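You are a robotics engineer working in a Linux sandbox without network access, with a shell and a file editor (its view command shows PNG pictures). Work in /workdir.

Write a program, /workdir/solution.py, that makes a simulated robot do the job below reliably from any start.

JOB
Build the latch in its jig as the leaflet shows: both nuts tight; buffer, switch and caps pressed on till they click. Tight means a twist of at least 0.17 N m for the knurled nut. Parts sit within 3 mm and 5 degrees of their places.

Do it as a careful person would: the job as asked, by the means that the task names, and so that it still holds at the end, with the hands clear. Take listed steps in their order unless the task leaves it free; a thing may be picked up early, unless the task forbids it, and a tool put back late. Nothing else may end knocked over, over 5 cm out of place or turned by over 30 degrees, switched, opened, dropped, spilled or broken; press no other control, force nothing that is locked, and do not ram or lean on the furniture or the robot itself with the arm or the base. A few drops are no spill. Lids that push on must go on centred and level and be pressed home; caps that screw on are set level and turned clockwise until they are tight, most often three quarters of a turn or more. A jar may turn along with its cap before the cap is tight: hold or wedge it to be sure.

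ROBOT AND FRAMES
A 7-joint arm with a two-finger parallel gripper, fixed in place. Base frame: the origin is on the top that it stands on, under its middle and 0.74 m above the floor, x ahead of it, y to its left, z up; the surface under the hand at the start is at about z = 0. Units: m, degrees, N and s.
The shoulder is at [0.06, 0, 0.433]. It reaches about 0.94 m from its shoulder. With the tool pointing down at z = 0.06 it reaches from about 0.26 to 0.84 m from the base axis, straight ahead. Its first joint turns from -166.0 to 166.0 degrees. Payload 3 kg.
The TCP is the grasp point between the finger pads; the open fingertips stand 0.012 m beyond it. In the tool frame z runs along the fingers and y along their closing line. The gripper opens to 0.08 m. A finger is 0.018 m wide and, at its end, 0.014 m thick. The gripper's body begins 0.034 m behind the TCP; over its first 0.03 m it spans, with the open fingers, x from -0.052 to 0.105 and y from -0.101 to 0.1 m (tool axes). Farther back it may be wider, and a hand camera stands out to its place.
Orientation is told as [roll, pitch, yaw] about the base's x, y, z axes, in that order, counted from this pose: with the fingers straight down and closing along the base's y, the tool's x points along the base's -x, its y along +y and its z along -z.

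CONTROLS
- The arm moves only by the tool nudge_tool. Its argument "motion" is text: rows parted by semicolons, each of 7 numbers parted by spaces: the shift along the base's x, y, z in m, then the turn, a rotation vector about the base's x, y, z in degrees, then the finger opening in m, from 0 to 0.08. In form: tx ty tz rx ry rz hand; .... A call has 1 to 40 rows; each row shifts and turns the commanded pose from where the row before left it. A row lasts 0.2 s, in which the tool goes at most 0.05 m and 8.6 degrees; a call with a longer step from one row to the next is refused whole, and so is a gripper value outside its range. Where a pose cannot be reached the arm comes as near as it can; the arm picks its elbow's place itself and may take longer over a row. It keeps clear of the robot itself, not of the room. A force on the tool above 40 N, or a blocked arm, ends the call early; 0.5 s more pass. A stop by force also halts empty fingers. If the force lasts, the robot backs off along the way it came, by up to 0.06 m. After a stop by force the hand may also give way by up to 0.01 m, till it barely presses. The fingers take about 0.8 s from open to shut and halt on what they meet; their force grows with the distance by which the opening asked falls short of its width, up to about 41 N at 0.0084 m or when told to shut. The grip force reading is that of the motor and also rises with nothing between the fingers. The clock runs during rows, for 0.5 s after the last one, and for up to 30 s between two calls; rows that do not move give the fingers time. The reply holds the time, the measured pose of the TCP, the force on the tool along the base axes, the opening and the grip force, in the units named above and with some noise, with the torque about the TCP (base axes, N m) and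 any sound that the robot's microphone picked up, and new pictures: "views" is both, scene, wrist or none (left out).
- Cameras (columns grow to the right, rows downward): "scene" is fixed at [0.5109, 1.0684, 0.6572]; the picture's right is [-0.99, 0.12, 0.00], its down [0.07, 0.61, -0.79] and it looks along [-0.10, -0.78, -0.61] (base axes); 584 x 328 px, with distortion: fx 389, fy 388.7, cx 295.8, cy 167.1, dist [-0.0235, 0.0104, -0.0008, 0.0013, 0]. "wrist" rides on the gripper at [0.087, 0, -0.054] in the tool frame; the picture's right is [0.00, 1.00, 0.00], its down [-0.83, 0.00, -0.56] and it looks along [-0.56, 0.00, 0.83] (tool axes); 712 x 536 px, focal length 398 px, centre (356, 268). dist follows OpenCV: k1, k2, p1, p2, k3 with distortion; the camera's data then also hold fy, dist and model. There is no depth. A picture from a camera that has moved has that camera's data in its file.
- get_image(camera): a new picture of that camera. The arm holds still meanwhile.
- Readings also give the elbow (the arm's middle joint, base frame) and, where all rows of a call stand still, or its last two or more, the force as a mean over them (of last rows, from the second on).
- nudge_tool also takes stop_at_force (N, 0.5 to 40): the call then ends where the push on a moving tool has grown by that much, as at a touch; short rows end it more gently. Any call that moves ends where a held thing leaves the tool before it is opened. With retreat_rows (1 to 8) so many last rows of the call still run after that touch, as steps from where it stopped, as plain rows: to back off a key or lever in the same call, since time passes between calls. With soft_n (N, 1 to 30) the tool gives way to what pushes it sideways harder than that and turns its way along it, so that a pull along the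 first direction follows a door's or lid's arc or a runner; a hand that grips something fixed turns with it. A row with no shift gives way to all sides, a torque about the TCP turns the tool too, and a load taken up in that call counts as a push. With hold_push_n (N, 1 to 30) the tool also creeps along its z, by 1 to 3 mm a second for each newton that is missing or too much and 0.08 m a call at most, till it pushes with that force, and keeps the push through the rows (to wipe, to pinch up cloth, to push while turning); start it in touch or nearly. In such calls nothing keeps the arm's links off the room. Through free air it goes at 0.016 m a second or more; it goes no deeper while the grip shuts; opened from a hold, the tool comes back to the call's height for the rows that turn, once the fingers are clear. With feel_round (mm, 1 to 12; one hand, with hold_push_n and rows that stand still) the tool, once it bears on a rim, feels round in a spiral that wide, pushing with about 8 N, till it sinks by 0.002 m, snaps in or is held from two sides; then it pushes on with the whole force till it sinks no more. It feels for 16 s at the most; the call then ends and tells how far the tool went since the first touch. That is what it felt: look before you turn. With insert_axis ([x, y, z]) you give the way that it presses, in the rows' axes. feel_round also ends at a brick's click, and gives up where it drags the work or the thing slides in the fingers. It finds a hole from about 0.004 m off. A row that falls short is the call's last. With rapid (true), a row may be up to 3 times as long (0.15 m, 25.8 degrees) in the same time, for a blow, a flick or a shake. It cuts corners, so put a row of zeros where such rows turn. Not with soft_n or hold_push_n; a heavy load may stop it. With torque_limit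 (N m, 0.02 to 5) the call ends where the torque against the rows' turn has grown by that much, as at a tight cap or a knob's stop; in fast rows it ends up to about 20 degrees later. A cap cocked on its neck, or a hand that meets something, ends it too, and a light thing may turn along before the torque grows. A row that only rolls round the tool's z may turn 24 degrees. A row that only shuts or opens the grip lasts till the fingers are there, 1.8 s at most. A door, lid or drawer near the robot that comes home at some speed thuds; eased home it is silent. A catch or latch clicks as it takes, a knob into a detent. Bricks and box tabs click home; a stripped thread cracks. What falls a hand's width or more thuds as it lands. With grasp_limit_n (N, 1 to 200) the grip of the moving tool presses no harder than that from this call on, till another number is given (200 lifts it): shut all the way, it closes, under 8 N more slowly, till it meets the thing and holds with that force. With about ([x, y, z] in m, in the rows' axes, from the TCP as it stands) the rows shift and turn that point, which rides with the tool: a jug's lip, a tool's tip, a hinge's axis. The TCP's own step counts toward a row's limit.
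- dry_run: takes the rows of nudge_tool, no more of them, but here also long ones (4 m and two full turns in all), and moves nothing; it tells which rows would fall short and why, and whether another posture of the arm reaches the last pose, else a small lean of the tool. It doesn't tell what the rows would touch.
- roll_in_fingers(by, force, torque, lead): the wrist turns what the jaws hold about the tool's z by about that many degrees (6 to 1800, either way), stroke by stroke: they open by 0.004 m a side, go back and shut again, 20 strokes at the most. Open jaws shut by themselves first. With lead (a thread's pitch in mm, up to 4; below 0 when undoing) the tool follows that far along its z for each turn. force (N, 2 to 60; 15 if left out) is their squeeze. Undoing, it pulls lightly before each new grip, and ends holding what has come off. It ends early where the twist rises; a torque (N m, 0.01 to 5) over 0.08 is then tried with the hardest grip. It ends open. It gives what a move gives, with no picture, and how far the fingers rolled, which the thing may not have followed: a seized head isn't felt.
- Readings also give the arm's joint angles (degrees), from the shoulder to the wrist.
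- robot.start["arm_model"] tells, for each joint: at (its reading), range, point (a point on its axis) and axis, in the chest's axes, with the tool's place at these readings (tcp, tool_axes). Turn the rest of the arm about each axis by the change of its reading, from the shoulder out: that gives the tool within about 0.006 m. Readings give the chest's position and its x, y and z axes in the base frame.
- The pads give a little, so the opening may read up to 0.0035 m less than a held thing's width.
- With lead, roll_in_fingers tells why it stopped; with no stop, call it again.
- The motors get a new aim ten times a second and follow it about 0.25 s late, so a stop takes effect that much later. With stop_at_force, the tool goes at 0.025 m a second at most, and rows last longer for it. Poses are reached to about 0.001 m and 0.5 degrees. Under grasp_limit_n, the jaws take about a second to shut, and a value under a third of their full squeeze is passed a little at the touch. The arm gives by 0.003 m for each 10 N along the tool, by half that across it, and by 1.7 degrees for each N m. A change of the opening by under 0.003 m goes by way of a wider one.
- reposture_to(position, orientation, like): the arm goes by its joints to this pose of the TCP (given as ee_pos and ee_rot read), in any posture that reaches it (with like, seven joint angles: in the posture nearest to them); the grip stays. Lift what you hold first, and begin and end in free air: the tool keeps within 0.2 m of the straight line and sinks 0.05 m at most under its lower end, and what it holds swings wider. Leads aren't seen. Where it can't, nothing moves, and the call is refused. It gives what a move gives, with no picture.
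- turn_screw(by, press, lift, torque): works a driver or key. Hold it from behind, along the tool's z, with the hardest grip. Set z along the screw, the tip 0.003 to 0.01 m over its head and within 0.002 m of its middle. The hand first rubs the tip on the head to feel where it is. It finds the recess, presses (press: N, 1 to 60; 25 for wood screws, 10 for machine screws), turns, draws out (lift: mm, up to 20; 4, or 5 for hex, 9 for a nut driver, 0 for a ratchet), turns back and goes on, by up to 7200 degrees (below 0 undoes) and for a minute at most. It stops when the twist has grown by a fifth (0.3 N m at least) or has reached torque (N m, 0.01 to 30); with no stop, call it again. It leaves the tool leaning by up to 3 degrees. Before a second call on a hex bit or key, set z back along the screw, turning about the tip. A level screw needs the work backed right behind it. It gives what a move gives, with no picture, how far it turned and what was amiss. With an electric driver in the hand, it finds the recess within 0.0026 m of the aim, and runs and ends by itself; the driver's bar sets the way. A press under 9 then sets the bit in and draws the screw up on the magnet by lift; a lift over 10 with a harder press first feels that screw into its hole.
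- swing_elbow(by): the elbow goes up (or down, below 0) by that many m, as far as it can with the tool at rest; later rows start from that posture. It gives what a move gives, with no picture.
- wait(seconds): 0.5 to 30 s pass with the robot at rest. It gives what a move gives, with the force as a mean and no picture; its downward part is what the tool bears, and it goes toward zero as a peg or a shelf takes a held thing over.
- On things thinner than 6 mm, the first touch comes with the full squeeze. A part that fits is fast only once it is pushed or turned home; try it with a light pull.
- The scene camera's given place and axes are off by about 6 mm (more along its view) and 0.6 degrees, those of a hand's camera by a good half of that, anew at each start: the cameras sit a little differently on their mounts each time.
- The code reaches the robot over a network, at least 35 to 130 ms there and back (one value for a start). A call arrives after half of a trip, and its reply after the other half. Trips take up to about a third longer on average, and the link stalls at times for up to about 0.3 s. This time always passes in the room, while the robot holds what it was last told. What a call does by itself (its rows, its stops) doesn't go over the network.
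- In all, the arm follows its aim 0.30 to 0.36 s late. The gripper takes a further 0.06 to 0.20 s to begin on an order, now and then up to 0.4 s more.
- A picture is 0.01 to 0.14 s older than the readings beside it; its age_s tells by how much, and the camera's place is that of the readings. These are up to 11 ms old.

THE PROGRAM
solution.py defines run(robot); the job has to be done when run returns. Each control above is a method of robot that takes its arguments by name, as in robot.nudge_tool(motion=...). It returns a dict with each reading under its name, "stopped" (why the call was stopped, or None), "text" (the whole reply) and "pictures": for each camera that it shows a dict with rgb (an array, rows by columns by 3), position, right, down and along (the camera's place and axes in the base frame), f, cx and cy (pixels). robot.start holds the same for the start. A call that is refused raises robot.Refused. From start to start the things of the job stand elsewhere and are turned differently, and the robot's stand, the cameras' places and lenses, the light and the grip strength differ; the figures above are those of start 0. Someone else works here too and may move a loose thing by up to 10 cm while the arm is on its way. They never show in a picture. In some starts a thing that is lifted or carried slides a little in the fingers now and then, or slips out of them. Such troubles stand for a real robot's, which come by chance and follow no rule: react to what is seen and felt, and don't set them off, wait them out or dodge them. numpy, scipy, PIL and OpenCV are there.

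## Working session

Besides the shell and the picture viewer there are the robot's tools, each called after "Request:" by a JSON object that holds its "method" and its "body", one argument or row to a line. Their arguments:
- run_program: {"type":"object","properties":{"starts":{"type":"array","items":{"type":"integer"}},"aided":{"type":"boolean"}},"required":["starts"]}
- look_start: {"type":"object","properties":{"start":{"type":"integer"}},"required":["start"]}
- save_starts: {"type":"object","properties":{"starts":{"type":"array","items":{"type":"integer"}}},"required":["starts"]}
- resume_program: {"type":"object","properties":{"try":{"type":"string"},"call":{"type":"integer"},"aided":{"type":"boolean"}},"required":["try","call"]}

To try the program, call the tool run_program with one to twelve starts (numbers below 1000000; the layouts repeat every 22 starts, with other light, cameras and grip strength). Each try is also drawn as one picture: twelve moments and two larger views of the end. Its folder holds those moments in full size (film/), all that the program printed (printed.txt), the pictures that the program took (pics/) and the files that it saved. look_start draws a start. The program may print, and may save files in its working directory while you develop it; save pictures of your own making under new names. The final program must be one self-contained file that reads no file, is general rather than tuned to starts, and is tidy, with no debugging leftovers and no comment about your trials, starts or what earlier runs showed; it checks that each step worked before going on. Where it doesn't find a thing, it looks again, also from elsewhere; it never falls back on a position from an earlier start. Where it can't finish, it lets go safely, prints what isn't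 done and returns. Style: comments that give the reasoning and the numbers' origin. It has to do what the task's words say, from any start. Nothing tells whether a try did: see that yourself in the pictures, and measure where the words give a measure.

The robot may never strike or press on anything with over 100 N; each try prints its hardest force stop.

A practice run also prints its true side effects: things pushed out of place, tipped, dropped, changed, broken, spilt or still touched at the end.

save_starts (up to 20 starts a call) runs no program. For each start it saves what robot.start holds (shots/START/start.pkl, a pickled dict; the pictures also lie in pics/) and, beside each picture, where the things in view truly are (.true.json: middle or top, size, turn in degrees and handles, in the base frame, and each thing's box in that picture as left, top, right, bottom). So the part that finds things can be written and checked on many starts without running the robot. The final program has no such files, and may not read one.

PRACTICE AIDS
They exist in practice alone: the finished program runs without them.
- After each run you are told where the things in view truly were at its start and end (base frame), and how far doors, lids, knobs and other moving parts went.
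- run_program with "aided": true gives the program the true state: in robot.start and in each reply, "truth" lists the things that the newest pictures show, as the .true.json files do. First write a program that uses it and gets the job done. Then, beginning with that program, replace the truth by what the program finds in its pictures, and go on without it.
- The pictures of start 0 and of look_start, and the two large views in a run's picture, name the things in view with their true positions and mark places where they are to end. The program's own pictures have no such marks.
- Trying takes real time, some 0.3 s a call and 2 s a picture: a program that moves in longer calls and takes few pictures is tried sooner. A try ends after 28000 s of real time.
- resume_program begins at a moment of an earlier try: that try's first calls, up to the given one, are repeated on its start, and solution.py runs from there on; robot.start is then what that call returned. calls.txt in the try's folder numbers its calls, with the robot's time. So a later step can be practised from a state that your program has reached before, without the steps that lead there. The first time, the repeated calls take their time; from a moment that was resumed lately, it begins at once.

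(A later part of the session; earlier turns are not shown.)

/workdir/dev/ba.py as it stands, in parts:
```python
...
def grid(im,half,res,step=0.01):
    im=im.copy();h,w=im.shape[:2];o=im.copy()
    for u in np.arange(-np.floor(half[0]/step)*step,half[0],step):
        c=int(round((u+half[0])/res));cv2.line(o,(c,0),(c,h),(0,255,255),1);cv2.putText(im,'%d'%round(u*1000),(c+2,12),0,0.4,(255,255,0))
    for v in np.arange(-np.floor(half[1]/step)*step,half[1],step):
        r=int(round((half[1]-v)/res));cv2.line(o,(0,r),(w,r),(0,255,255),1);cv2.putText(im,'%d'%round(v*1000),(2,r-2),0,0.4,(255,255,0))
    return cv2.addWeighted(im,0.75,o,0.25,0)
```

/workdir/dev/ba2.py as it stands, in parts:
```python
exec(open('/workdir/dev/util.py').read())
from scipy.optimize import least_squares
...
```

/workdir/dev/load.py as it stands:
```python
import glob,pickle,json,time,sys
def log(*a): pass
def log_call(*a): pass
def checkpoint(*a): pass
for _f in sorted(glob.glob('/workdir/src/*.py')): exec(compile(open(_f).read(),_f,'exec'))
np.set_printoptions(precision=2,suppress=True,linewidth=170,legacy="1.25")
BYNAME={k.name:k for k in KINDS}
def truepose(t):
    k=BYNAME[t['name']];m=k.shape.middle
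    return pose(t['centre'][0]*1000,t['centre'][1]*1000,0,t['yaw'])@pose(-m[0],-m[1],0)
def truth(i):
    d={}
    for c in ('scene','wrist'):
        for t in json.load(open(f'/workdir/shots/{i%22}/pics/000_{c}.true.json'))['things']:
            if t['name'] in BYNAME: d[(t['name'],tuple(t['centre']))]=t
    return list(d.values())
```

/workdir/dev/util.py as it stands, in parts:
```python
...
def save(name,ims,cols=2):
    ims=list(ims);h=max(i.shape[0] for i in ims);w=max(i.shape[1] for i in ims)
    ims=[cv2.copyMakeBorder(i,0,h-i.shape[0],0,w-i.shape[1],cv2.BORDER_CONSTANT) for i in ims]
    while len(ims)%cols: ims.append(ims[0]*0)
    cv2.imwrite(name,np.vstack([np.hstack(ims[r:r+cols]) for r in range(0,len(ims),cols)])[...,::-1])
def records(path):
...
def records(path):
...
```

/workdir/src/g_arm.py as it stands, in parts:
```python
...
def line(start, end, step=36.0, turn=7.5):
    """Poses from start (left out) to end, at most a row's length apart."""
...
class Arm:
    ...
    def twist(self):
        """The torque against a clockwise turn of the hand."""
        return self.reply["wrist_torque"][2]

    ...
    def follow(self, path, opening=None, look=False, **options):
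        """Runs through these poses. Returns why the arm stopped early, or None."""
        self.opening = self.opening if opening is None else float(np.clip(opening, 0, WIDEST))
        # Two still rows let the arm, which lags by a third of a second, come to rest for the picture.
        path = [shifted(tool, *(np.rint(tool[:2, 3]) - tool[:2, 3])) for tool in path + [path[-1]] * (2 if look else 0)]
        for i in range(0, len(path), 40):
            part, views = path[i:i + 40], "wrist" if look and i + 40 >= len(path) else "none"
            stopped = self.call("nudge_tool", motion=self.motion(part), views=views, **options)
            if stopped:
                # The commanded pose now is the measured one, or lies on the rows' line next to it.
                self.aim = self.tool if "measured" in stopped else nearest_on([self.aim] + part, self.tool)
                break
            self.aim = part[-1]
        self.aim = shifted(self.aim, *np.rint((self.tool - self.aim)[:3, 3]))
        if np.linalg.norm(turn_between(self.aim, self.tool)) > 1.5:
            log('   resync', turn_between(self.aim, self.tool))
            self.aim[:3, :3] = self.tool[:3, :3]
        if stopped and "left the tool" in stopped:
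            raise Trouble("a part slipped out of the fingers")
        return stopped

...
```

Request:
{"method": "run_program", "body": {
  "starts": [25,31,33,35,38,40,41,43]
}}

```text
start 25: the program ran to its end; ended at 1818 s after 1250 calls; force stops 0; side effects: none; picture: runs/021_start25/film.png
truly, at the start (base frame, m): back plate middle [0.133, 0.764, 0.019], turned -87.0 degrees; forked claw middle [0.147, 0.239, 0.005], turned -65.0 degrees; pawl middle [0.014, 0.233, 0.014], turned 120.0 degrees; flanged bush middle [0.011, 0.662, 0.01], turned -176.0 degrees; coil spring middle [0.335, 0.354, 0.004], turned -68.0 degrees; spacer sleeve middle [0.103, 0.623, 0.01], turned 18.0 degrees; flanged bush middle [0.228, 0.644, 0.01], turned 56.0 degrees; coil spring middle [0.05, 0.548, 0.004], turned 116.0 degrees; spacer sleeve middle [0.349, 0.569, 0.01], turned -11.0 degrees; cover plate middle [0.287, 0.474, 0.01], turned 91.0 degrees; release lever middle [0.097, 0.374, 0.011], turned 152.0 degrees; rubber buffer middle [0.047, 0.497, 0.008], turned -35.0 degrees; sensor switch middle [0.053, 0.633, 0.008], turned 178.0 degrees; knurled nut middle [-0.085, 0.379, 0.008], turned 147.0 degrees; push cap middle [-0.031, 0.527, 0.007], turned -102.0 degrees; knurled nut middle [0.422, 0.119, 0.008], turned 55.0 degrees
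truly, at the end (base frame, m): back plate middle [0.18, 0.5, 0.039], turned -90.0 degrees; forked claw middle [0.175, 0.516, 0.029], turned -90.0 degrees; pawl middle [0.181, 0.474, 0.039], turned -90.0 degrees; spacer sleeve middle [0.189, 0.561, 0.033], turned 23.0 degrees; cover plate middle [0.18, 0.5, 0.053], turned -90.0 degrees; release lever middle [0.194, 0.463, 0.056], turned -90.0 degrees; sensor switch middle [0.163, 0.556, 0.031], turned 90.0 degrees; knurled nut middle [0.167, 0.44, 0.053], turned 68.0 degrees; push cap middle [0.182, 0.528, 0.054], turned -153.0 degrees; knurled nut middle [0.189, 0.561, 0.053], turned 71.0 degrees; push cap middle [0.186, 0.47, 0.057], turned 127.0 degrees; leaflet middle [0.497, 0.489, 0.133], turned -96.0 degrees

start 31: the program ran to its end; ended at 2194 s after 1638 calls; force stops 0; side effects: none; picture: runs/021_start31/film.png
truly, at the start (base frame, m): back plate middle [0.743, 0.23, 0.019], turned 112.0 degrees; forked claw middle [0.365, 0.067, 0.005], turned 82.0 degrees; pawl middle [0.252, 0.053, 0.014], turned 123.0 degrees; flanged bush middle [0.467, 0.262, 0.01], turned 15.0 degrees; coil spring middle [0.461, -0.187, 0.004], turned 132.0 degrees; spacer sleeve middle [0.486, 0.215, 0.01], turned 174.0 degrees; flanged bush middle [0.542, 0.355, 0.01], turned -168.0 degrees; coil spring middle [0.28, 0.244, 0.004], turned -171.0 degrees; spacer sleeve middle [0.835, 0.297, 0.01], turned -98.0 degrees; cover plate middle [0.447, -0.032, 0.01], turned 125.0 degrees; release lever middle [0.273, -0.132, 0.011], turned -6.0 degrees; rubber buffer middle [0.637, 0.05, 0.008], turned -163.0 degrees; sensor switch middle [0.81, 0.379, 0.008], turned -63.0 degrees; knurled nut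 middle [0.41, 0.241, 0.008], turned 115.0 degrees; push cap middle [0.599, 0.002, 0.007], turned 129.0 degrees; knurled nut middle [0.233, -0.204, 0.008], turned -6.0 degrees
truly, at the end (base frame, m): back plate middle [0.552, 0.156, 0.039], turned -135.0 degrees; forked claw middle [0.559, 0.17, 0.029], turned -135.0 degrees; pawl middle [0.535, 0.137, 0.039], turned -137.0 degrees; cover plate middle [0.552, 0.156, 0.053], turned -136.0 degrees; release lever middle [0.535, 0.12, 0.056], turned -136.0 degrees; sensor switch middle [0.58, 0.207, 0.031], turned -135.0 degrees; knurled nut middle [0.5, 0.123, 0.053], turned 49.0 degrees; push cap middle [0.573, 0.174, 0.054], turned 153.0 degrees; knurled nut middle [0.601, 0.192, 0.053], turned 15.0 degrees; push cap middle [0.535, 0.13, 0.057], turned 69.0 degrees; leaflet middle [0.762, -0.04, 0.133], turned -138.0 degrees

start 33: the program ran to its end; ended at 1284 s after 804 calls; force stops 0; side effects: none; picture: runs/021_start33/film.png
truly, at the start (base frame, m): back plate middle [0.384, 0.69, 0.019], turned -48.0 degrees; forked claw middle [0.201, 0.253, 0.005], turned 175.0 degrees; pawl middle [0.185, 0.153, 0.014], turned -9.0 degrees; flanged bush middle [0.194, 0.583, 0.01], turned -139.0 degrees; coil spring middle [0.278, 0.053, 0.004], turned 3.0 degrees; spacer sleeve middle [0.18, 0.461, 0.01], turned -1.0 degrees; flanged bush middle [0.088, 0.502, 0.01], turned -108.0 degrees; coil spring middle [0.086, 0.421, 0.004], turned 128.0 degrees; spacer sleeve middle [0.275, 0.598, 0.01], turned -132.0 degrees; cover plate middle [0.364, 0.172, 0.01], turned -88.0 degrees; release lever middle [0.336, -0.07, 0.011], turned 57.0 degrees; rubber buffer middle [0.175,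 0.366, 0.008], turned -151.0 degrees; sensor switch middle [0.352, 0.556, 0.008], turned 175.0 degrees; knurled nut middle [0.388, 0.431, 0.008], turned 15.0 degrees; push cap middle [0.454, 0.402, 0.007], turned -69.0 degrees; push cap middle [0.284, 0.562, 0.007], turned -68.0 degrees
truly, at the end (base frame, m): back plate middle [0.28, 0.4, 0.039], turned -90.0 degrees; forked claw middle [0.274, 0.416, 0.029], turned -90.0 degrees; pawl middle [0.281, 0.375, 0.039], turned -90.0 degrees; cover plate middle [0.28, 0.4, 0.053], turned -91.0 degrees; release lever middle [0.293, 0.363, 0.056], turned -90.0 degrees; sensor switch middle [0.263, 0.456, 0.031], turned 90.0 degrees; knurled nut middle [0.267, 0.34, 0.053], turned -26.0 degrees; push cap middle [0.286, 0.37, 0.057], turned -69.0 degrees; knurled nut middle [0.289, 0.461, 0.053], turned -40.0 degrees; push cap middle [0.282, 0.428, 0.054], turned -108.0 degrees; leaflet middle [0.585, 0.373, 0.133], turned -90.0 degrees

start 35: the program ran to its end; ended at 1501 s after 874 calls; force stops 0; side effects: none; picture: runs/021_start35/film.png
truly, at the start (base frame, m): back plate middle [0.248, 0.321, 0.019], turned 152.0 degrees; forked claw middle [0.649, 0.124, 0.005], turned -162.0 degrees; pawl middle [0.866, 0.231, 0.014], turned -27.0 degrees; flanged bush middle [0.337, 0.133, 0.01], turned -35.0 degrees; coil spring middle [0.472, 0.327, 0.004], turned -75.0 degrees; spacer sleeve middle [0.137, 0.22, 0.01], turned -154.0 degrees; flanged bush middle [0.296, 0.168, 0.01], turned -90.0 degrees; coil spring middle [0.572, 0.319, 0.004], turned -40.0 degrees; spacer sleeve middle [0.389, 0.053, 0.01], turned -7.0 degrees; cover plate middle [0.697, 0.267, 0.01], turned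 -17.0 degrees; release lever middle [0.855, 0.144, 0.011], turned -94.0 degrees; sensor switch middle [0.365, 0.337, 0.008], turned -55.0 degrees; knurled nut middle [0.816, 0.065, 0.008], turned 157.0 degrees; push cap middle [0.743, 0.1, 0.007], turned 34.0 degrees; knurled nut middle [0.534, 0.042, 0.008], turned -32.0 degrees; push cap middle [0.296, 0.112, 0.007], turned 50.0 degrees
truly, at the end (base frame, m): back plate middle [0.45, 0.23, 0.039], turned 0.0 degrees; forked claw middle [0.434, 0.225, 0.029], turned 0.0 degrees; pawl middle [0.475, 0.232, 0.039], turned -2.0 degrees; cover plate middle [0.45, 0.23, 0.053], turned -1.0 degrees; release lever middle [0.486, 0.244, 0.056], turned -1.0 degrees; knurled nut middle [0.389, 0.239, 0.053], turned 150.0 degrees; push cap middle [0.48, 0.236, 0.057], turned 24.0 degrees; knurled nut middle [0.51, 0.217, 0.053], turned -52.0 degrees; push cap middle [0.422, 0.232, 0.054], turned 40.0 degrees; leaflet middle [0.479, 0.549, 0.133], turned 7.0 degrees

start 38: the program ran to its end; ended at 2369 s after 1704 calls; force stops 0; side effects: none; picture: runs/021_start38/film.png
truly, at the start (base frame, m): back plate middle [0.193, 0.105, 0.019], turned 140.0 degrees; forked claw middle [0.371, -0.367, 0.005], turned 146.0 degrees; pawl middle [0.556, -0.204, 0.014], turned -16.0 degrees; flanged bush middle [0.429, 0.057, 0.01], turned 23.0 degrees; coil spring middle [0.308, 0.041, 0.004], turned -105.0 degrees; spacer sleeve middle [0.463, 0.017, 0.01], turned 46.0 degrees; flanged bush middle [0.496, -0.013, 0.01], turned 140.0 degrees; coil spring middle [0.236, -0.147, 0.004], turned 123.0 degrees; spacer sleeve middle [0.281, -0.091, 0.01], turned 31.0 degrees; cover plate middle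 [0.542, -0.454, 0.01], turned 81.0 degrees; release lever middle [0.644, -0.248, 0.011], turned 166.0 degrees; rubber buffer middle [0.32, 0.119, 0.008], turned 74.0 degrees; sensor switch middle [0.535, -0.081, 0.008], turned 76.0 degrees; knurled nut middle [0.6, -0.115, 0.008], turned 138.0 degrees; push cap middle [0.338, -0.218, 0.007], turned -171.0 degrees; knurled nut middle [0.78, -0.407, 0.008], turned 116.0 degrees
truly, at the end (base frame, m): back plate middle [0.41, -0.085, 0.039], turned -45.0 degrees; forked claw middle [0.395, -0.077, 0.029], turned -44.0 degrees; pawl middle [0.429, -0.102, 0.039], turned -47.0 degrees; spacer sleeve middle [0.443, -0.137, 0.033], turned 25.0 degrees; cover plate middle [0.41, -0.085, 0.053], turned -45.0 degrees; release lever middle [0.445, -0.102, 0.056], turned -48.0 degrees; sensor switch middle [0.359, -0.057, 0.031], turned -44.0 degrees; knurled nut middle [0.374, -0.035, 0.053], turned 96.0 degrees; push cap middle [0.436, -0.102, 0.057], turned -87.0 degrees; knurled nut middle [0.443, -0.137, 0.053], turned 83.0 degrees; push cap middle [0.392, -0.064, 0.054], turned 27.0 degrees; leaflet middle [0.661, 0.079, 0.133], turned -34.0 degrees

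start 40: the program ran to its end; ended at 2465 s after 1831 calls; force stops 0; side effects: none; picture: runs/021_start40/film.png
truly, at the start (base frame, m): back plate middle [0.834, 0.34, 0.019], turned 131.0 degrees; forked claw middle [0.363, 0.046, 0.005], turned -11.0 degrees; pawl middle [0.208, -0.121, 0.014], turned -46.0 degrees; flanged bush middle [0.323, 0.339, 0.01], turned -115.0 degrees; coil spring middle [0.352, 0.294, 0.004], turned 55.0 degrees; spacer sleeve middle [0.585, 0.345, 0.01], turned -58.0 degrees; flanged bush middle [0.411, 0.399, 0.01], turned -51.0 degrees; coil spring middle [0.195, 0.114, 0.004], turned -114.0 degrees; spacer sleeve middle [0.466, 0.361, 0.01], turned 41.0 degrees; cover plate middle [0.394, -0.148, 0.01], turned -92.0 degrees; release lever middle [0.245, 0.311, 0.011], turned 59.0 degrees; rubber buffer middle [0.597, 0.137, 0.008], turned -52.0 degrees; sensor switch middle [0.554, 0.134, 0.008], turned 128.0 degrees; knurled nut middle [0.2, 0.02, 0.008], turned 80.0 degrees; push cap middle [0.657, 0.329, 0.007], turned 23.0 degrees; knurled nut middle [0.471, 0.083, 0.008], turned 147.0 degrees
truly, at the end (base frame, m): back plate middle [0.481, 0.226, 0.039], turned -135.0 degrees; forked claw middle [0.489, 0.241, 0.029], turned -134.0 degrees; pawl middle [0.463, 0.207, 0.039], turned -131.0 degrees; spacer sleeve middle [0.531, 0.263, 0.033], turned 51.0 degrees; cover plate middle [0.481, 0.226, 0.053], turned -135.0 degrees; release lever middle [0.465, 0.19, 0.056], turned -132.0 degrees; sensor switch middle [0.508, 0.278, 0.031], turned -135.0 degrees; knurled nut middle [0.429, 0.193, 0.053], turned 10.0 degrees; push cap middle [0.502, 0.244, 0.054], turned 53.0 degrees;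 knurled nut middle [0.53, 0.263, 0.053], turned 121.0 degrees; push cap middle [0.464, 0.201, 0.057], turned 40.0 degrees; leaflet middle [0.715, 0.023, 0.133], turned -142.0 degrees

start 41: the program ran to its end; ended at 1495 s after 987 calls; force stops 0; side effects: none; picture: runs/021_start41/film.png
truly, at the start (base frame, m): back plate middle [0.773, 0.267, 0.019], turned -116.0 degrees; forked claw middle [0.222, -0.088, 0.005], turned 23.0 degrees; pawl middle [0.433, 0.253, 0.014], turned 143.0 degrees; flanged bush middle [0.669, 0.153, 0.01], turned -4.0 degrees; coil spring middle [0.321, 0.163, 0.004], turned 165.0 degrees; spacer sleeve middle [0.844, 0.119, 0.01], turned -30.0 degrees; flanged bush middle [0.57, 0.375, 0.01], turned -95.0 degrees; coil spring middle [0.583, 0.01, 0.004], turned 150.0 degrees; spacer sleeve middle [0.673, 0.326, 0.01], turned 169.0 degrees; cover plate middle [0.45, -0.009, 0.01], turned -157.0 degrees; release lever middle [0.332, -0.146, 0.011], turned 162.0 degrees; rubber buffer middle [0.642, 0.273, 0.008], turned 87.0 degrees; sensor switch middle [0.652, 0.442, 0.008], turned 124.0 degrees; knurled nut middle [0.372, 0.064, 0.008], turned 32.0 degrees; push cap middle [0.726, 0.329, 0.007], turned -136.0 degrees; knurled nut middle [0.324, -0.055, 0.008], turned -172.0 degrees
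truly, at the end (base frame, m): back plate middle [0.552, 0.155, 0.039], turned -135.0 degrees; forked claw middle [0.56, 0.171, 0.029], turned -135.0 degrees; pawl middle [0.535, 0.137, 0.039], turned -137.0 degrees; cover plate middle [0.552, 0.155, 0.053], turned -136.0 degrees; release lever middle [0.536, 0.12, 0.056], turned -137.0 degrees; sensor switch middle [0.58, 0.207, 0.031], turned 45.0 degrees; knurled nut middle [0.601, 0.192, 0.053], turned -8.0 degrees; push cap middle [0.535, 0.13, 0.057], turned 109.0 degrees; knurled nut middle [0.5, 0.122, 0.053], turned 172.0 degrees; push cap middle [0.573, 0.174, 0.054], turned -158.0 degrees; leaflet middle [0.685, -0.143, 0.133], turned -151.0 degrees

start 43: the program ran to its end; ended at 1930 s after 1225 calls; force stops 0; side effects: none; picture: runs/021_start43/film.png
truly, at the start (base frame, m): back plate middle [0.781, 0.394, 0.019], turned 123.0 degrees; forked claw middle [0.505, 0.35, 0.005], turned 5.0 degrees; pawl middle [0.362, 0.269, 0.014], turned 10.0 degrees; flanged bush middle [0.676, 0.31, 0.01], turned -149.0 degrees; coil spring middle [0.391, 0.202, 0.004], turned 130.0 degrees; spacer sleeve middle [0.427, 0.465, 0.01], turned 145.0 degrees; flanged bush middle [0.427, 0.33, 0.01], turned 50.0 degrees; coil spring middle [0.249, 0.334, 0.004], turned -39.0 degrees; spacer sleeve middle [0.611, 0.422, 0.01], turned 81.0 degrees; cover plate middle [0.359, -0.066, 0.01], turned -61.0 degrees; release lever middle [0.179, 0.046, 0.011], turned 31.0 degrees; rubber buffer middle [0.428, 0.417, 0.008], turned -141.0 degrees; sensor switch middle [0.592, 0.137, 0.008], turned -93.0 degrees; knurled nut middle [0.305, -0.149, 0.008], turned -113.0 degrees; push cap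 middle [0.577, 0.551, 0.007], turned -81.0 degrees; knurled nut middle [0.439, 0.116, 0.008], turned 44.0 degrees
truly, at the end (base frame, m): back plate middle [0.552, 0.226, 0.039], turned -135.0 degrees; forked claw middle [0.559, 0.241, 0.029], turned -134.0 degrees; pawl middle [0.534, 0.208, 0.039], turned -135.0 degrees; spacer sleeve middle [0.601, 0.262, 0.033], turned 106.0 degrees; cover plate middle [0.551, 0.226, 0.053], turned -136.0 degrees; release lever middle [0.535, 0.191, 0.056], turned -135.0 degrees; sensor switch middle [0.579, 0.277, 0.031], turned -136.0 degrees; knurled nut middle [0.601, 0.262, 0.053], turned -106.0 degrees; push cap middle [0.534, 0.201, 0.057], turned -126.0 degrees; knurled nut middle [0.5, 0.193, 0.053], turned 2.0 degrees; push cap middle [0.573, 0.244, 0.054], turned -92.0 degrees; leaflet middle [0.716, 0.036, 0.133], turned -139.0 degrees
```

```bash
cd /workdir; for r in runs/021_*; do echo "== $r"; grep -E "TROUBLE|MISSED|examined|GAVE|DONE|CRASH|placed (pawl|release|forked)|aside|unwind" $r/log.txt | cut -c1-150; grep -c greatest $r/log.txt; done
```

```text
== runs/021_start25
[125] aside forked claw lean 0 [459.05  91.44  17.33 -90.62  38.03  -0.47] [ 0.4   2.09 -0.23] [0.1, -0.1, 0.3]
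[135] examined forked claw [ 47. 461.   4.] 3 (array([ 38.17, 458.41,   4.4 ]), 0, 0.72, True)
[150] placed forked claw [-0.75 -0.94] 1.66 like 0.64 311.0
[162] aside pawl lean 0 [473.32 104.23  29.21 -15.83  10.05  36.88] [0.26 0.11 0.09] [0.0, 0.2, 0.5]
[179] placed pawl [-0.44 -0.56] 0.46 like 0.77 369.6
[254] aside cover plate lean 0 [497.78  92.53  16.41 -91.87  -0.06   0.09] [ 1.9  -0.6  -0.21] [0.1, -0.2, -1.1]
[268] TROUBLE a part slipped out of the fingers [ 39.4 497.6  48. ] 0.1
[276] examined cover plate [ 39. 498.  48.] 3 (array([ 62.45, 499.32,  10.  ]), 0, 0.77, True)
[679] examined knurled nut [-89. 380.   8.] 3 (array([-85.13, 379.05,   7.45]), 0, 0.74, True)
[1209] placed release lever [ 0.37 -0.2 ] -0.37 like 0.76 1746.3
[1245] DONE 1813.5
130
== runs/021_start31
[51] aside sensor switch lean 0 [477.93  41.8   17.57 165.51  -9.11 -36.59] [-0.08 -0.07 -0.07] [0.6, 0.2, 0.1]
[132] placed forked claw [-0.2  -0.76] 1.17 like 0.63 274.6
[143] aside pawl lean 0 [487.24  40.58  26.79   2.69  -0.24  12.13] [ 0.26 -0.68  0.11] [0.3, -1.1, 1.1]
[160] placed pawl [-0.47  0.22] -1.16 like 0.77 332.3
[207] aside spacer sleeve lean 0 [503.13  35.33  25.2  145.07 -16.92 -24.87] [-0.58 -0.65 -0.2 ] [0.5, 0.3, -0.7]
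[1582] aside release lever lean 0 [430.08  -2.73  17.54  47.81  -8.43   8.01] [ 0.8  -1.03  1.06] [0.0, 0.0, 1.1]
[1599] placed release lever [ 0.38 -0.4 ] 0.39 like 0.72 2124.5
[1633] DONE 2188.9
174
== runs/021_start33
[122] placed forked claw [-0.25  0.24] -1.5 like 0.77 267.2
[133] aside pawl lean 0 [469.4   94.9   28.99 -93.81  30.58  -2.5 ] [ 0.3   0.32 -0.39] [-0.2, 0.2, -0.5]
[150] placed pawl [-0.64 -0.02] 0.4 like 0.73 327.1
[175] aside coil spring lean 0 [479.92  84.35  15.97 -84.24  12.55   1.41] [-0.53  0.51 -0.17] [0.4, -0.3, 0.6]
[766] placed release lever [ 0.14 -0.13] 0.16 like 0.74 1211.5
[799] DONE 1278.6
76
== runs/021_start35
[121] aside forked claw lean 0 [480.41  14.    14.62  84.47   0.57   0.58] [ 0.46 -0.72  0.28] [-0.1, -0.5, 0.6]
[140] placed forked claw [0.23 0.59] -1.13 like 0.76 327.9
[151] aside pawl lean 0 [468.46  13.61  29.49  19.17   6.81 -20.95] [ 0.29 -0.1  -0.29] [0.6, 0.0, 0.3]
[167] TROUBLE the pawl did not go on [464.4 212.8  57.2] 3.8
[173] aside pawl lean 0 [466.76  13.63  21.85   6.52  -1.79  14.66] [0.49 0.3  4.15] [-0.1, -0.2, 0.2]
[190] placed pawl [-0.54 -0.34] -0.23 like 0.76 435.3
[231] aside spacer sleeve lean 0 [388.85  52.83  24.24 -22.6   17.32  42.69] [-0.14  0.15  0.16] [0.2, 0.9, 0.8]
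[816] aside release lever lean 0 [494.73   9.16  20.9   26.28  12.87 -25.43] [-0.62  0.21  0.  ] [0.5, -0.1, 1.0]
[834] placed release lever [0.19 0.  ] 0.18 like 0.78 1428.9
[869] DONE 1496.3
63
== runs/021_start38
[34] aside back plate lean 0 [512.93 -38.9   28.87  38.51 -18.37  23.36] [-0.76  0.12 -0.07] [-1.5, 0.0, -2.0]
[126] aside forked claw lean 0 [483.91 -49.89  14.63   6.98   0.63  -0.41] [0.12 0.88 0.17] [0.5, -0.2, -0.4]
[143] placed forked claw [0.13 0.01] -2.17 like 0.76 325.6
[159] placed pawl [-0.42  1.16] -2.86 like 0.76 359.4
[170] aside coil spring lean 0 [484.27 -43.23  15.63  -6.65   1.    12.14] [-0.05  0.08 -0.23] [-0.1, 0.2, -0.2]
[200] aside coil spring lean 0 [472.94 -33.57  16.36  43.42  -8.94   8.99] [ 0.26  0.74 -0.46] [0.8, -0.6, 0.5]
[228] aside spacer sleeve lean 0 [476.33 -31.41  22.32  61.39 -10.6    6.02] [ 0.98 -0.33  0.18] [0.4, 0.5, 0.0]
[1012] aside knurled nut lean 0 [491.47 -34.11  23.55  14.36   5.04 -21.16] [-0.12 -0.59 -0.15] [0.5, -0.6, 1.0]
[1634] aside release lever lean 0 [508.66 -30.78  17.09  97.63   0.32   0.11] [ 0.3  -0.78  0.11] [0.6, 0.5, 0.0]
[1651] placed release lever [ 0.45 -0.87] 0.25 like 0.8 2251.2
[1662] aside push cap lean 0 [472.25 -33.66  19.02  64.38 -26.91  13.3 ] [-0.48 -1.16 -0.02] [-0.4, 0.2, 0.5]
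[1699] DONE 2363.9
196
== runs/021_start40
[120] aside forked claw lean 0 [341.32   5.07  15.37   4.76   0.12  -0.09] [-0.38 -1.07 -0.07] [-0.3, 0.7, 0.1]
[137] placed forked claw [ 0.03 -0.61] 1.28 like 0.63 298.6
[149] aside pawl lean 0 [467.9   50.35  28.5  -46.58  21.29  20.68] [ 0.96 -0.48 -0.3 ] [0.1, -0.1, 0.5]
[168] placed pawl [ 0.05 -0.4 ] 0.82 like 0.76 372.4
[195] aside coil spring lean 0 [478.05  44.4   18.36 -54.23  31.12  22.71] [-0.77 -1.16 -0.16] [0.7, -0.4, 0.5]
[262] unwind [100.4, -44.4, -69.3, 145.2, -47.2, 63.6, 35.6]
[834] aside knurled nut lean 0 [477.7   49.11  24.93 121.18  23.69  14.69] [ 0.36  0.6  -0.23] [-1.5, 0.1, 0.2]
[1765] TROUBLE a part slipped out of the fingers [235.7 334.7  47.8] 0.0
[1774] examined release lever [236. 335.  48.] 3 (array([244.41, 311.74,  10.25]), 0, 0.72, True)
[1790] placed release lever [ 1.14 -0.11] 2.83 like 0.76 2391.0
[1826] DONE 2459.7
199
== runs/021_start41
[120] aside forked claw lean 0 [479.9   45.97  15.74 140.03  14.05  16.56] [0.34 1.08 0.16] [0.0, 0.2, 1.2]
[138] placed forked claw [0.72 0.71] -1.59 like 0.74 294.4
[155] placed pawl [ 0.84 -0.09] -0.78 like 0.73 325.5
[208] TROUBLE the spacer sleeve slipped out of the fingers [470.6 235.6  52.1] 0.0
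[209] TROUBLE a part slipped out of the fingers [470.5 235.5  52.1] 0.0
[217] examined spacer sleeve [470. 236.  52.] 3 (array([489.39, 230.18,   6.87]), 90, 0.75, False)
[228] aside spacer sleeve lean 10 [492.94  34.62  17.3  -17.91  14.46  48.88] [ 0.64 -0.66 -0.9 ] [0.2, 0.7, -0.1]
[237] examined spacer sleeve [457. 277.  11.] 3 (array([460.07, 277.03,   9.85]), 0, 0.81, True)
[948] placed release lever [-0.03  0.76] -0.63 like 0.69 1421.7
[982] DONE 1490.3
104
== runs/021_start43
[71] aside sensor switch lean 0 [ 400.14    6.92   14.59 -105.42   -0.99    0.07] [-0.33  0.07  0.61] [0.6, 0.0, -0.1]
[110] TROUBLE the rubber buffer did not click [556.1 222.8  42.2] 13.2
[117] aside rubber buffer lean 0 [440.07   8.15  17.85 -58.05   1.57   0.43] [ 0.58 -0.59 -0.25] [0.0, -0.3, 0.3]
[174] TROUBLE a part slipped out of the fingers [505.5 348.7  44.8] 0.3
[182] examined forked claw [504. 349.  45.] 3 (array([499.98, 350.73,   4.4 ]), 0, 0.73, True)
[189] MISSED forked claw [-0.97  1.84 -0.9 ] 53.699999999999996
[196] examined forked claw [500. 351.   4.] 3 (array([531.57, 374.82,   4.4 ]), 0, 0.72, True)
[205] TROUBLE a part slipped out of the fingers [539.7 355.9  89.6] 0.1
[213] examined forked claw [540. 357.  89.] 3 (array([543.88, 355.72,   4.4 ]), 0, 0.71, True)
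[227] placed forked claw [-0.66 -1.05] 3.5 like 0.62 519.6
[242] placed pawl [ 0.39 -0.65] -0.53 like 0.65 551.5
[751] examined knurled nut [109.  15.   8.] 0 None
[757] examined knurled nut [441. 117.   8.] 3 (array([438.64, 115.56,   7.45]), 0, 0.73, True)
[1165] aside release lever lean 0 [489.77  47.42  20.99 137.89  18.99  20.7 ] [ 1.23 -0.55  0.21] [-0.2, 1.0, 0.7]
[1185] placed release lever [-0.35 -1.2 ] 0.89 like 0.72 1859.2
[1220] DONE 1925.1
125
```

```bash
cd /workdir; awk '/placed knurled/{c++} c==1' runs/021_start33/log.txt | grep -v checkpoint | cut -c1-130 | awk 'NR<26 || NR%3==0' | head -110
```

```text
[253] placed knurled nut [-0.4  -0.07] 154.9 like 0.78 548.5
[257] stroke height 6.3 off [ 0.18 -0.11  6.3 ] 557.6 [39.1, 40.2, 18.7, 126.9, -40.6, 18.4, -151.1]
[261]   turned False -90 [-1.2, 0.6, 0.4] [-0.07, -0.04, -0.04] 24.1 25.8
[264] stroke height 5.3 off [ 0.88 -0.71  6.6 ] 570.3 [38.6, 40.2, 19.0, 127.0, -40.0, 18.4, -151.7]
[268]   turned False -90 [-1.2, 2.6, 0.8] [-0.05, 0.01, 0.01] 23.8 24.9
[271] stroke height 4.5 off [-0.52  0.29  5.1 ] 582.9 [39.5, 40.3, 18.6, 126.7, -39.5, 18.8, -152.0]
[275]   turned False -90 [0.8, 0.6, -0.2] [-0.02, -0.02, 0.04] 23.4 24.7
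[278] stroke height 3.8 off [-0.52 -0.41  4.6 ] 595.3 [39.3, 40.4, 18.5, 127.0, -40.0, 18.0, -151.6]
[282]   turned False -90 [1.2, 1.8, -0.2] [0.02, 0.0, 0.04] 23.4 23.8
[285] stroke height 3.1 off [ 0.18 -0.71  4.3 ] 607.7 [40.2, 40.2, 17.7, 126.9, -38.8, 18.1, -152.0]
[289]   turned False -90 [0.6, 4.7, 0.3] [-0.01, 0.02, 0.03] 23.4 26.6
[292] stroke height 2.4 off [-0.32 -0.11  3.4 ] 620.5 [40.2, 40.4, 17.8, 126.8, -39.5, 18.1, -151.6]
[296]   turned False -90 [1.2, 2.5, 0.0] [0.03, 0.02, 0.01] 23.4 23.7
[299] stroke height 2.0 off [ 0.48 -0.81  3.  ] 632.8 [40.4, 40.3, 17.4, 127.0, -39.1, 17.3, -151.8]
[303]   turned False -90 [-1.9, 3.2, 0.3] [-0.06, 0.06, 0.04] 23.5 24.1
[306] stroke height 0.8 off [-0.72  0.79  2.  ] 645.4 [40.0, 40.8, 18.0, 126.5, -40.4, 17.9, -151.0]
[310]   turned False -90 [-0.9, 0.3, 0.6] [0.01, 0.0, 0.02] 23.3 23.7
[313] stroke height 0.1 off [-0.92 -0.51  1.8 ] 662.0 [40.6, 40.5, 17.3, 127.0, -38.9, 17.3, -152.1]
[317]    stopped: stopped in row 4: the torque grew by the amount asked; the commanded pose is now the measured one
[317]   turned True 160 [0.6, -0.4, 2.0] [-0.05, -0.07, -0.06] 23.6 24.2
[320] stroke height 0.0 off [-0.22  0.29 -0.1 ] 670.1 [39.6, 41.2, 18.2, 126.3, -40.5, 18.3, -151.0]
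[323]    twist [0.0, -0.03, 0.1] [0.3, 0.4, 0.0] 178.1 43.0
[324]    twist [-0.04, 0.01, 0.09] [-0.2, -1.0, 0.1] 176.2 43.5
[325]    twist [-0.03, 0.03, 0.11] [-1.0, -0.5, -0.7] 174.3 43.4
[326]    twist [-0.07, 0.01, 0.1] [0.1, 0.3, 0.4] 172.5 43.2
[328]    twist [0.03, -0.03, 0.18] [-0.5, 2.2, 0.1] 168.3 43.0
[333]    twist [-0.16, -0.12, 0.16] [0.1, 1.5, -0.1] 164.3 43.1
[338]    greatest 0.016666666666666666
[343]    twist [0.01, 0.02, 0.3] [0.6, 1.0, 0.0] 156.5 43.2
[350]    greatest 0.17333333333333334
[353]    twist [-0.02, -0.02, 0.15] [0.1, -1.1, -0.3] 148.4 43.2
[356]    twist [-0.01, 0.0, 0.1] [0.4, 0.8, -1.0] 142.2 43.2
[359]    twist [-0.03, -0.02, 0.29] [-1.9, 2.7, 0.4] 136.6 42.9
[366]    greatest 0.17333333333333334
[371]    twist [-0.03, 0.01, 0.33] [-1.7, 2.5, -0.3] 131.0 43.0
[378]    greatest 0.18333333333333335
[383]    twist [-0.03, 0.01, 0.4] [-1.1, 2.8, 0.2] 124.9 43.0
[390]    greatest 0.19333333333333336
[395]    twist [0.03, 0.01, 0.38] [-1.6, 4.8, -1.5] 119.0 42.6
[402]    greatest 0.19333333333333336
[407]    twist [-0.01, 0.02, 0.28] [0.1, 2.0, -0.1] 112.4 42.5
[414]    greatest 0.19333333333333336
[417]    twist [0.01, -0.03, 0.13] [-0.1, 1.6, 0.1] 104.3 43.2
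[420]    twist [0.0, -0.05, 0.12] [0.3, 4.4, -0.4] 98.4 43.3
[425]    twist [0.05, -0.05, 0.3] [2.0, 3.9, -0.2] 94.5 42.7
[432]    greatest 0.20333333333333334
[437]    twist [-0.02, -0.06, 0.42] [1.2, 2.3, 2.7] 88.9 43.3
[444]    greatest 0.24333333333333332
[449]    twist [0.02, 0.02, 0.33] [0.9, 3.6, 1.1] 82.8 44.0
[456]    greatest 0.24333333333333332
[461]    twist [0.0, 0.04, 0.22] [0.2, 1.4, 0.0] 76.4 42.9
[468]    greatest 0.24333333333333332
[471]    twist [0.01, 0.01, 0.09] [1.7, 2.7, -0.6] 68.3 43.1
[474]    twist [0.05, -0.01, 0.2] [1.9, 2.0, -0.5] 62.6 42.8
[481]    greatest 0.24333333333333332
[488] approach knurled nut True True [541.2   52.78  21.    87.22  -0.    -0.  ] 24 32.0 [49.7, 45.6, 2.2, 120.9, -6.6, 13.6, -82.
[493]   grip 23.6 [0. 0. 1.] moved [ 0.03 -0.03 -0.07] [-0.09  0.94 -0.  ] 0.81
[495] seat err [ 0.36 -0.11 -0.12] [ 0.19 -0.01  0.07] [0.1, 1.5, -2.8] height -0.1
```

```bash
cd /workdir; cat > /tmp/t11.py <<'E'
exec(open('/workdir/dev/util.py').read())
import matplotlib; matplotlib.use('Agg'); import matplotlib.pyplot as plt
runs=sys.argv[2:];fig,ax=plt.subplots(len(runs),1,figsize=(15,2.4*len(runs)))
for a,run in zip(ax,runs):
    R=records(run);L=open(f'runs/{run}/log.txt').read().splitlines()
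    n=[int(l[1:l.index(']')]) for l in L if ' twist ' in l];i0=n[0]
    i1=next((b for b,c in zip(n,n[1:]) if c-b>25),n[-1])+4
    i1=min(i1,i0+260)
    idx=[i for i in range(i0-1,i1) if isinstance(R[i][2],dict) and 'wrist_torque' in R[i][2]]
    for name,m in (('nudge_tool','r.'),('wait','b.')):
        k=[i for i in idx if R[i][0]==name];a.plot(k,[R[i][2]['wrist_torque'][2] for i in k],m)
    a.plot(idx,[R[i][2]['wrist_torque'][2] for i in idx],'k-',lw=.3);a.grid();a.set_title(run+f" grip {R[i0][2]['grasp_force']}",fontsize=8);a.axhline(.17,c='g')
plt.tight_layout();plt.savefig(sys.argv[1],dpi=90)
E
python3 /tmp/t11.py pics/q2.png 021_start33 021_start31 021_start38 021_start40 || echo nomatplotlib
```

```text
nomatplotlibTraceback (most recent call last):
  File "/tmp/t11.py", line 2, in <module>
    import matplotlib; matplotlib.use('Agg'); import matplotlib.pyplot as plt
    ^^^^^^^^^^^^^^^^^
ModuleNotFoundError: No module named 'matplotlib'
```

```bash
cd /workdir; cat > /tmp/t11.py <<'E'
exec(open('/workdir/dev/util.py').read())
runs=sys.argv[2:];ims=[]
for run in runs:
    R=records(run);L=open(f'runs/{run}/log.txt').read().splitlines()
    n=[int(l[1:l.index(']')]) for l in L if ' twist ' in l];i0=n[0]
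    i1=next((b for b,c in zip(n,n[1:]) if c-b>25),n[-1])+4
    i1=min(i1,i0+230)
    im=np.full((230,1400,3),255,np.uint8);Y=lambda v:int(190-v*360)
    for v in (0,.1,.17,.2,.3,.4): cv2.line(im,(0,Y(v)),(1400,Y(v)),(0,160,0) if v==.17 else (210,210,210));cv2.putText(im,str(v),(0,Y(v)),0,.35,(0,0,0))
    prev=None
    for i in range(i0-1,i1):
        r=R[i][2]
        if not isinstance(r,dict) or 'wrist_torque' not in r: continue
        p=(30+(i-i0)*6,Y(r['wrist_torque'][2]))
        if prev: cv2.line(im,prev,p,(150,150,150))
        cv2.circle(im,p,2,(0,0,255) if R[i][0]=='wait' else (255,0,0),-1);prev=p
    cv2.putText(im,run+f" grip {R[i0][2]['grasp_force']}",(40,14),0,.45,(0,0,0));ims.append(im)
save(sys.argv[1],ims,1)
E
python3 /tmp/t11.py pics/q2.png 021_start33 021_start31 021_start38 021_start40
```

```text
(no output)
```

View /workdir/pics/q2.png

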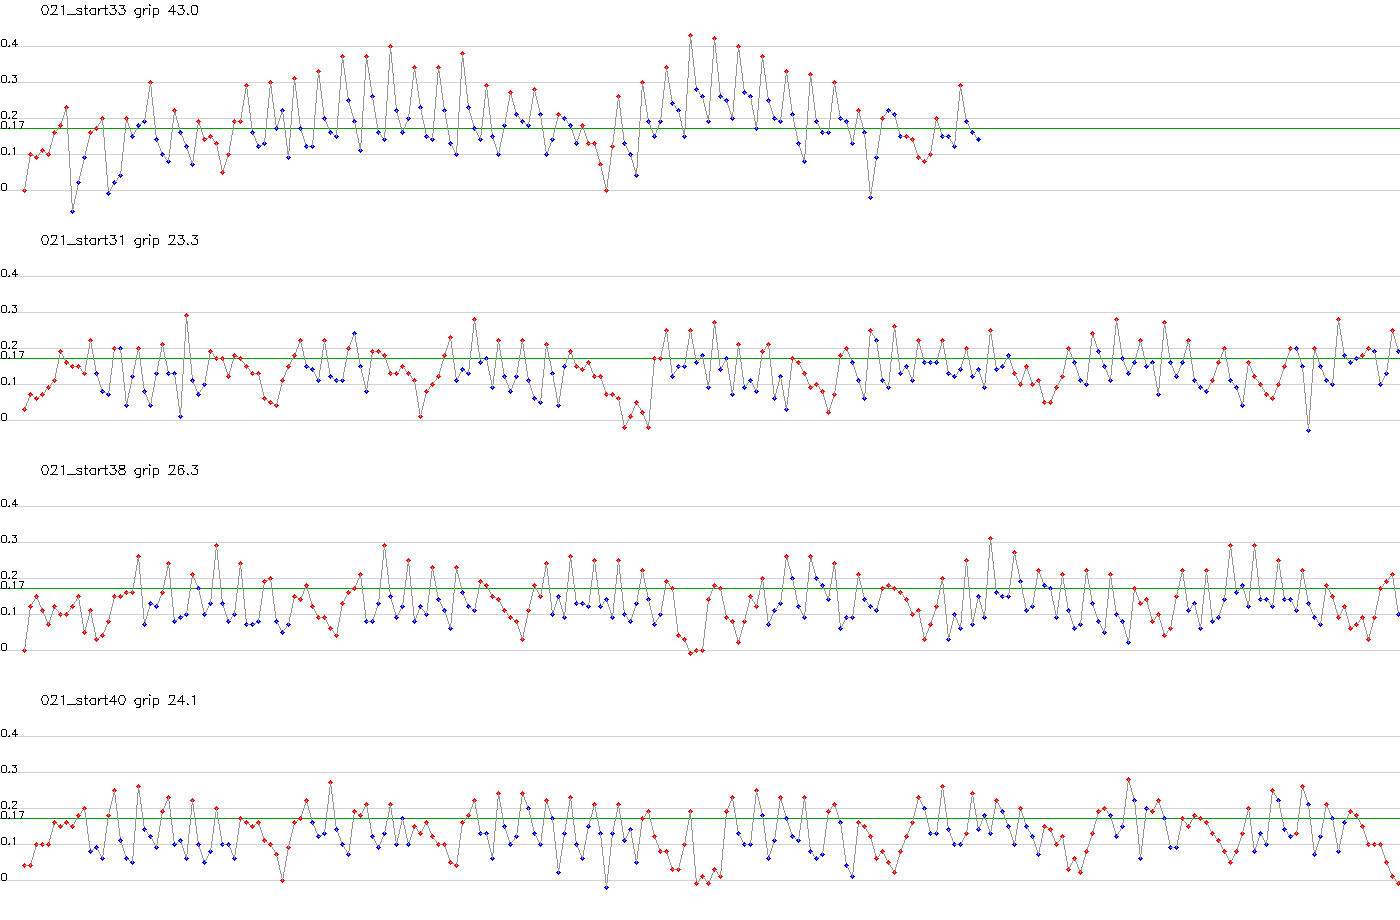

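```bash
cd /workdir; grep -h "heard" runs/021_*/log.txt | sed 's/^\[[0-9]*\] *//' | sort | uniq -c; sed -n '/def screw_down/,/def recover/p' dev/src_019/k_build.py; grep -A12 -m3 "turned True\|tight" runs/019_start31/log.txt | cut -c1-150 | head -50; grep -h -B1 -A1 "tight" runs/019_start2[39]/log.txt | cut -c1-150 | head -20
```

```text
      3 heard: pop
     32 heard: snap
[342]   turned True 110 [-1.4, 2.2, 0.3] [-0.01, -0.03, 0.02] 23.9 7.9
[345] stroke height 0.96 off [ 0.18 -0.39  1.3 ] 717.2 [-16.3, 51.5, 32.7, 112.9, -53.7, 32.0, -144.9]
[345] checkpoint stroke
[348]    twist [-0.03, 0.0, 0.02] [1.1, 0.4, -0.2] 176.9
[349]    twist [0.01, 0.02, -0.01] [-1.0, -0.6, 0.0] 173.9
[350]    twist [0.0, -0.03, 0.01] [0.2, 1.5, -0.4] 170.8
[351]    twist [-0.01, 0.0, 0.01] [1.2, 1.9, -0.3] 167.8
[352]    twist [-0.03, 0.01, 0.0] [1.7, 0.7, -0.1] 164.8
[353]    twist [-0.02, 0.03, 0.04] [-0.1, -0.6, -1.0] 161.8
[354]    twist [0.07, -0.02, 0.02] [-0.3, 0.2, -1.3] 158.8
[355]    twist [0.01, 0.04, 0.04] [0.0, 0.2, -0.5] 155.9
[356]    twist [-0.03, -0.01, 0.03] [0.2, 0.2, -1.0] 152.7
[357]    twist [-0.02, 0.05, 0.01] [0.1, -0.4, -0.1] 149.8
--
[387]   turned True 7 [0.2, 0.2, 0.9] [0.0, -0.01, -0.07] 24.0 7.2
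[390] stroke height 0.06 off [-0.22  0.11  0.1 ] 787.9 [-16.6, 51.8, 33.0, 112.7, -53.7, 32.3, -145.4]
[390] checkpoint stroke
[393]    twist [-0.01, -0.02, 0.09] [0.7, -0.4, 0.0] 177.0
[394]    twist [0.01, -0.01, 0.08] [-1.1, -1.1, 2.5] 174.3
[395]    twist [0.02, 0.01, 0.13] [0.7, -0.6, 0.1] 171.3
[396]    twist [0.04, 0.0, 0.09] [-0.2, 1.1, 0.2] 168.3
[397]    twist [-0.03, -0.02, 0.1] [0.6, -0.9, 0.6] 165.2
[398]    twist [0.02, 0.01, 0.11] [0.3, -0.4, 0.2] 162.1
[399]    twist [0.04, 0.02, 0.06] [-0.5, 1.2, -1.0] 159.2
[400]    twist [0.05, 0.05, 0.06] [0.4, 1.7, 0.4] 156.2
[401]    twist [0.03, 0.03, 0.08] [1.1, -0.5, 0.1] 153.3
[402]    twist [0.01, 0.0, 0.04] [-0.2, 0.3, -0.4] 150.0
--
[425]   turned True 79 [-0.2, -1.0, 0.7] [-0.04, -0.04, -0.01] 24.0 8.4
[428] stroke height -0.04 off [-0.92  0.11 -0.4 ] 838.1 [-16.5, 51.8, 32.9, 112.9, -53.7, 31.9, -145.3]
[428] checkpoint stroke
[431]    twist [0.0, -0.01, 0.04] [0.3, -1.1, 0.0] 177.1
[432]    twist [0.0, 0.01, 0.02] [-0.3, 0.7, 0.1] 174.2
[433]    twist [0.0, 0.03, 0.09] [-0.4, 0.3, -0.9] 171.4
[434]    twist [0.0, -0.03, 0.19] [-0.5, -0.2, 0.3] 168.4
[435]    twist [0.0, -0.03, 0.14] [2.5, -1.1, -0.6] 165.5
[436]    twist [0.01, 0.01, 0.07] [0.9, 0.0, 0.9] 162.2
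[437]    twist [0.04, -0.01, 0.12] [-0.4, -0.1, -1.1] 159.5
[438]    twist [0.02, 0.01, 0.11] [-0.6, 0.8, 1.1] 156.3
[439]    twist [-0.02, 0.01, 0.08] [-0.5, 0.1, 0.6] 153.2
[440]    twist [0.03, 0.02, 0.07] [0.5, 2.1, -0.1] 150.3
```

```bash
cd /workdir; grep -H -B7 -A5 "heard: pop" runs/021_*/log.txt | cut -c10-190; ls dev/src_019; grep -n "twist" dev/src_019/*.py
```

```text
start31/log.txt-[188]   plate [ 0.11 -0.44] -0.1 0.9 562
start31/log.txt-[188] over [491.87  15.35  47.85  99.6   -0.45  -0.12] early 1.25 room 2.1 [-4.6, 35.9, 14.3, 132.4, -36.3, 14.9, -72.5]
start31/log.txt-[190] seat err [0.38 0.28 7.65] [ 0.07 -0.25 -0.15] [0.0, 0.0, -0.7] height 7.6
start31/log.txt-[190] checkpoint seat coil spring
start31/log.txt-[191]   grip 18.3 [0. 0. 0.] moved [-0.03 -0.04  0.04] [ 0.13 -0.27  0.  ] 0.88
start31/log.txt-[192]    stopped: stopped in row 3: it sank and bears again, or is held from two sides; the commanded pose is now the measured one
start31/log.txt-[192] felt err (tool axes) [-0.42  1.16  2.05] height -2.1
start31/log.txt:[193]    heard: pop
start31/log.txt-[195] placed coil spring [0.77 0.02] -159.99 like 0.81 419.2
start31/log.txt-[195] checkpoint coil spring
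start31/log.txt-[198] approach spacer sleeve False False [830.21  20.97  23.89 159.03 -10.73 -28.01] 14 22.0 [11.5, 69.8, 12.7, 68.6, -58.3, 21.5, -115.8]
start31/log.txt-[198]   seen spacer sleeve [-0.32 -0.01 -0.  ] [ 0.  0. -0.] 0.95
start31/log.txt-[200] approach spacer sleeve True False [829.91  20.97  23.89 159.03 -10.74 -28.01] 14 22.0 [12.2, 80.8, 14.5, 54.5, -55.3, 24.0, -122.1]

start33/log.txt-[182]   seen coil spring [-0.38 -0.18  0.2 ] [ 0. -0.  0.] 0.89
start33/log.txt-[184] shut 17.7 19 43.4 [0.4, 0.7, 0.2] middle [ 0.06 -0.23  8.3 ] moved [-0.24  0.75 -0.  ] [ 0. -0. -0.] 0.8
start33/log.txt-[187]   grip 17.7 [0. 0. 0.] moved [-0.03 -0.21  0.  ] [-0.07  0.03 -0.  ] 0.81
start33/log.txt-[187]   plate [0.21 0.29] -0.12 0.79 456
start33/log.txt-[187] over [433.65  58.55  46.66 -68.6   -0.13  -0.03] early 1.25 room 1.8 [86.0, 33.5, -17.5, 140.4, 53.5, 11.7, 28.1]
start33/log.txt-[189] seat err [0.56 0.15 0.64] [ 0.3  -0.12  0.35] [-0.3, 0.8, -0.5] height 0.6
start33/log.txt-[189] checkpoint seat coil spring
start33/log.txt:[190]    heard: pop
start33/log.txt-[192] placed coil spring [-0.52  1.03] 100.32 like 0.77 424.3
start33/log.txt-[192] checkpoint coil spring
start33/log.txt-[194] approach spacer sleeve False True [476.52  75.36  21.   -65.36  -0.    -0.  ] 14 22.0 [100.2, 35.0, -17.9, 134.7, 42.0, 15.3, 34.4]
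start33/log.txt-[194]   seen spacer sleeve [-0.22 -0.39 -0.  ] [-0. -0. -0.] 0.97
start33/log.txt-[196] approach spacer sleeve True True [476.08  75.37  21.   -65.37  -0.    -0.  ] 14 22.0 [94.6, 42.2, -11.6, 130.5, 45.6, 10.9, 30.9]

start38/log.txt-[207]   seen coil spring [-0.06  0.29  0.2 ] [ 0. -0. -0.] 0.89
start38/log.txt-[209] shut 18.2 19 25.8 [0.4, -0.2, 0.2] middle [-0.37  0.3   9.5 ] moved [-0.09  0.43 -0.  ] [ 0.  0. -0.] 0.73
start38/log.txt-[212]   grip 18.2 [0.   0.25 0.  ] moved [-0.08 -0.12  0.16] [0.14 0.03 0.  ] 0.91
start38/log.txt-[212]   plate [-0.07  0.25] -0.03 0.64 458
start38/log.txt-[212] over [388.74 -15.21  48.01  50.2    0.26  -0.09] early 0.0 room 1.9 [-18.4, 27.5, 0.8, 152.4, -8.8, 0.1, -43.9]
start38/log.txt-[214] seat err [ 0.17 -0.33 -0.21] [0.11 0.02 0.11] [0.2, 0.1, 1.0] height -0.2
start38/log.txt-[214] checkpoint seat coil spring
start38/log.txt:[215]    heard: pop
start38/log.txt-[217] placed coil spring [ 0.24 -0.42] 70.33 like 0.81 499.5
start38/log.txt-[217] checkpoint coil spring
start38/log.txt-[219] approach spacer sleeve False False [238.81 -22.42  22.61  52.42  -9.51   7.32] 14 22.0 [8.7, 23.6, -21.7, 170.8, -8.3, -4.1, -33.7]
start38/log.txt-[219]   seen spacer sleeve [-0.42 -0.43 -0.  ] [0. 0. 0.] 0.96
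start38/log.txt-[221] approach spacer sleeve True False [238.59 -22.55  22.61  52.55  -9.53   7.3 ] 14 22.0 [3.0, 36.2, -16.9, 166.8, -9.2, -13.1, -32.7]
a_geom.py
b_shape.py
c_kit.py
d_hand.py
e_view.py
f_find.py
g_arm.py
h_room.py
i_look.py
j_handle.py
k_build.py
dev/src_019/k_build.py:124:        """Turns on in small steps with the full grip. Returns whether the twist became tight."""
dev/src_019/k_build.py:129:            log('   twist', arm.reply['wrist_torque'], arm.reply['force'], round(stance_of(arm.tool)[3], 1))
```

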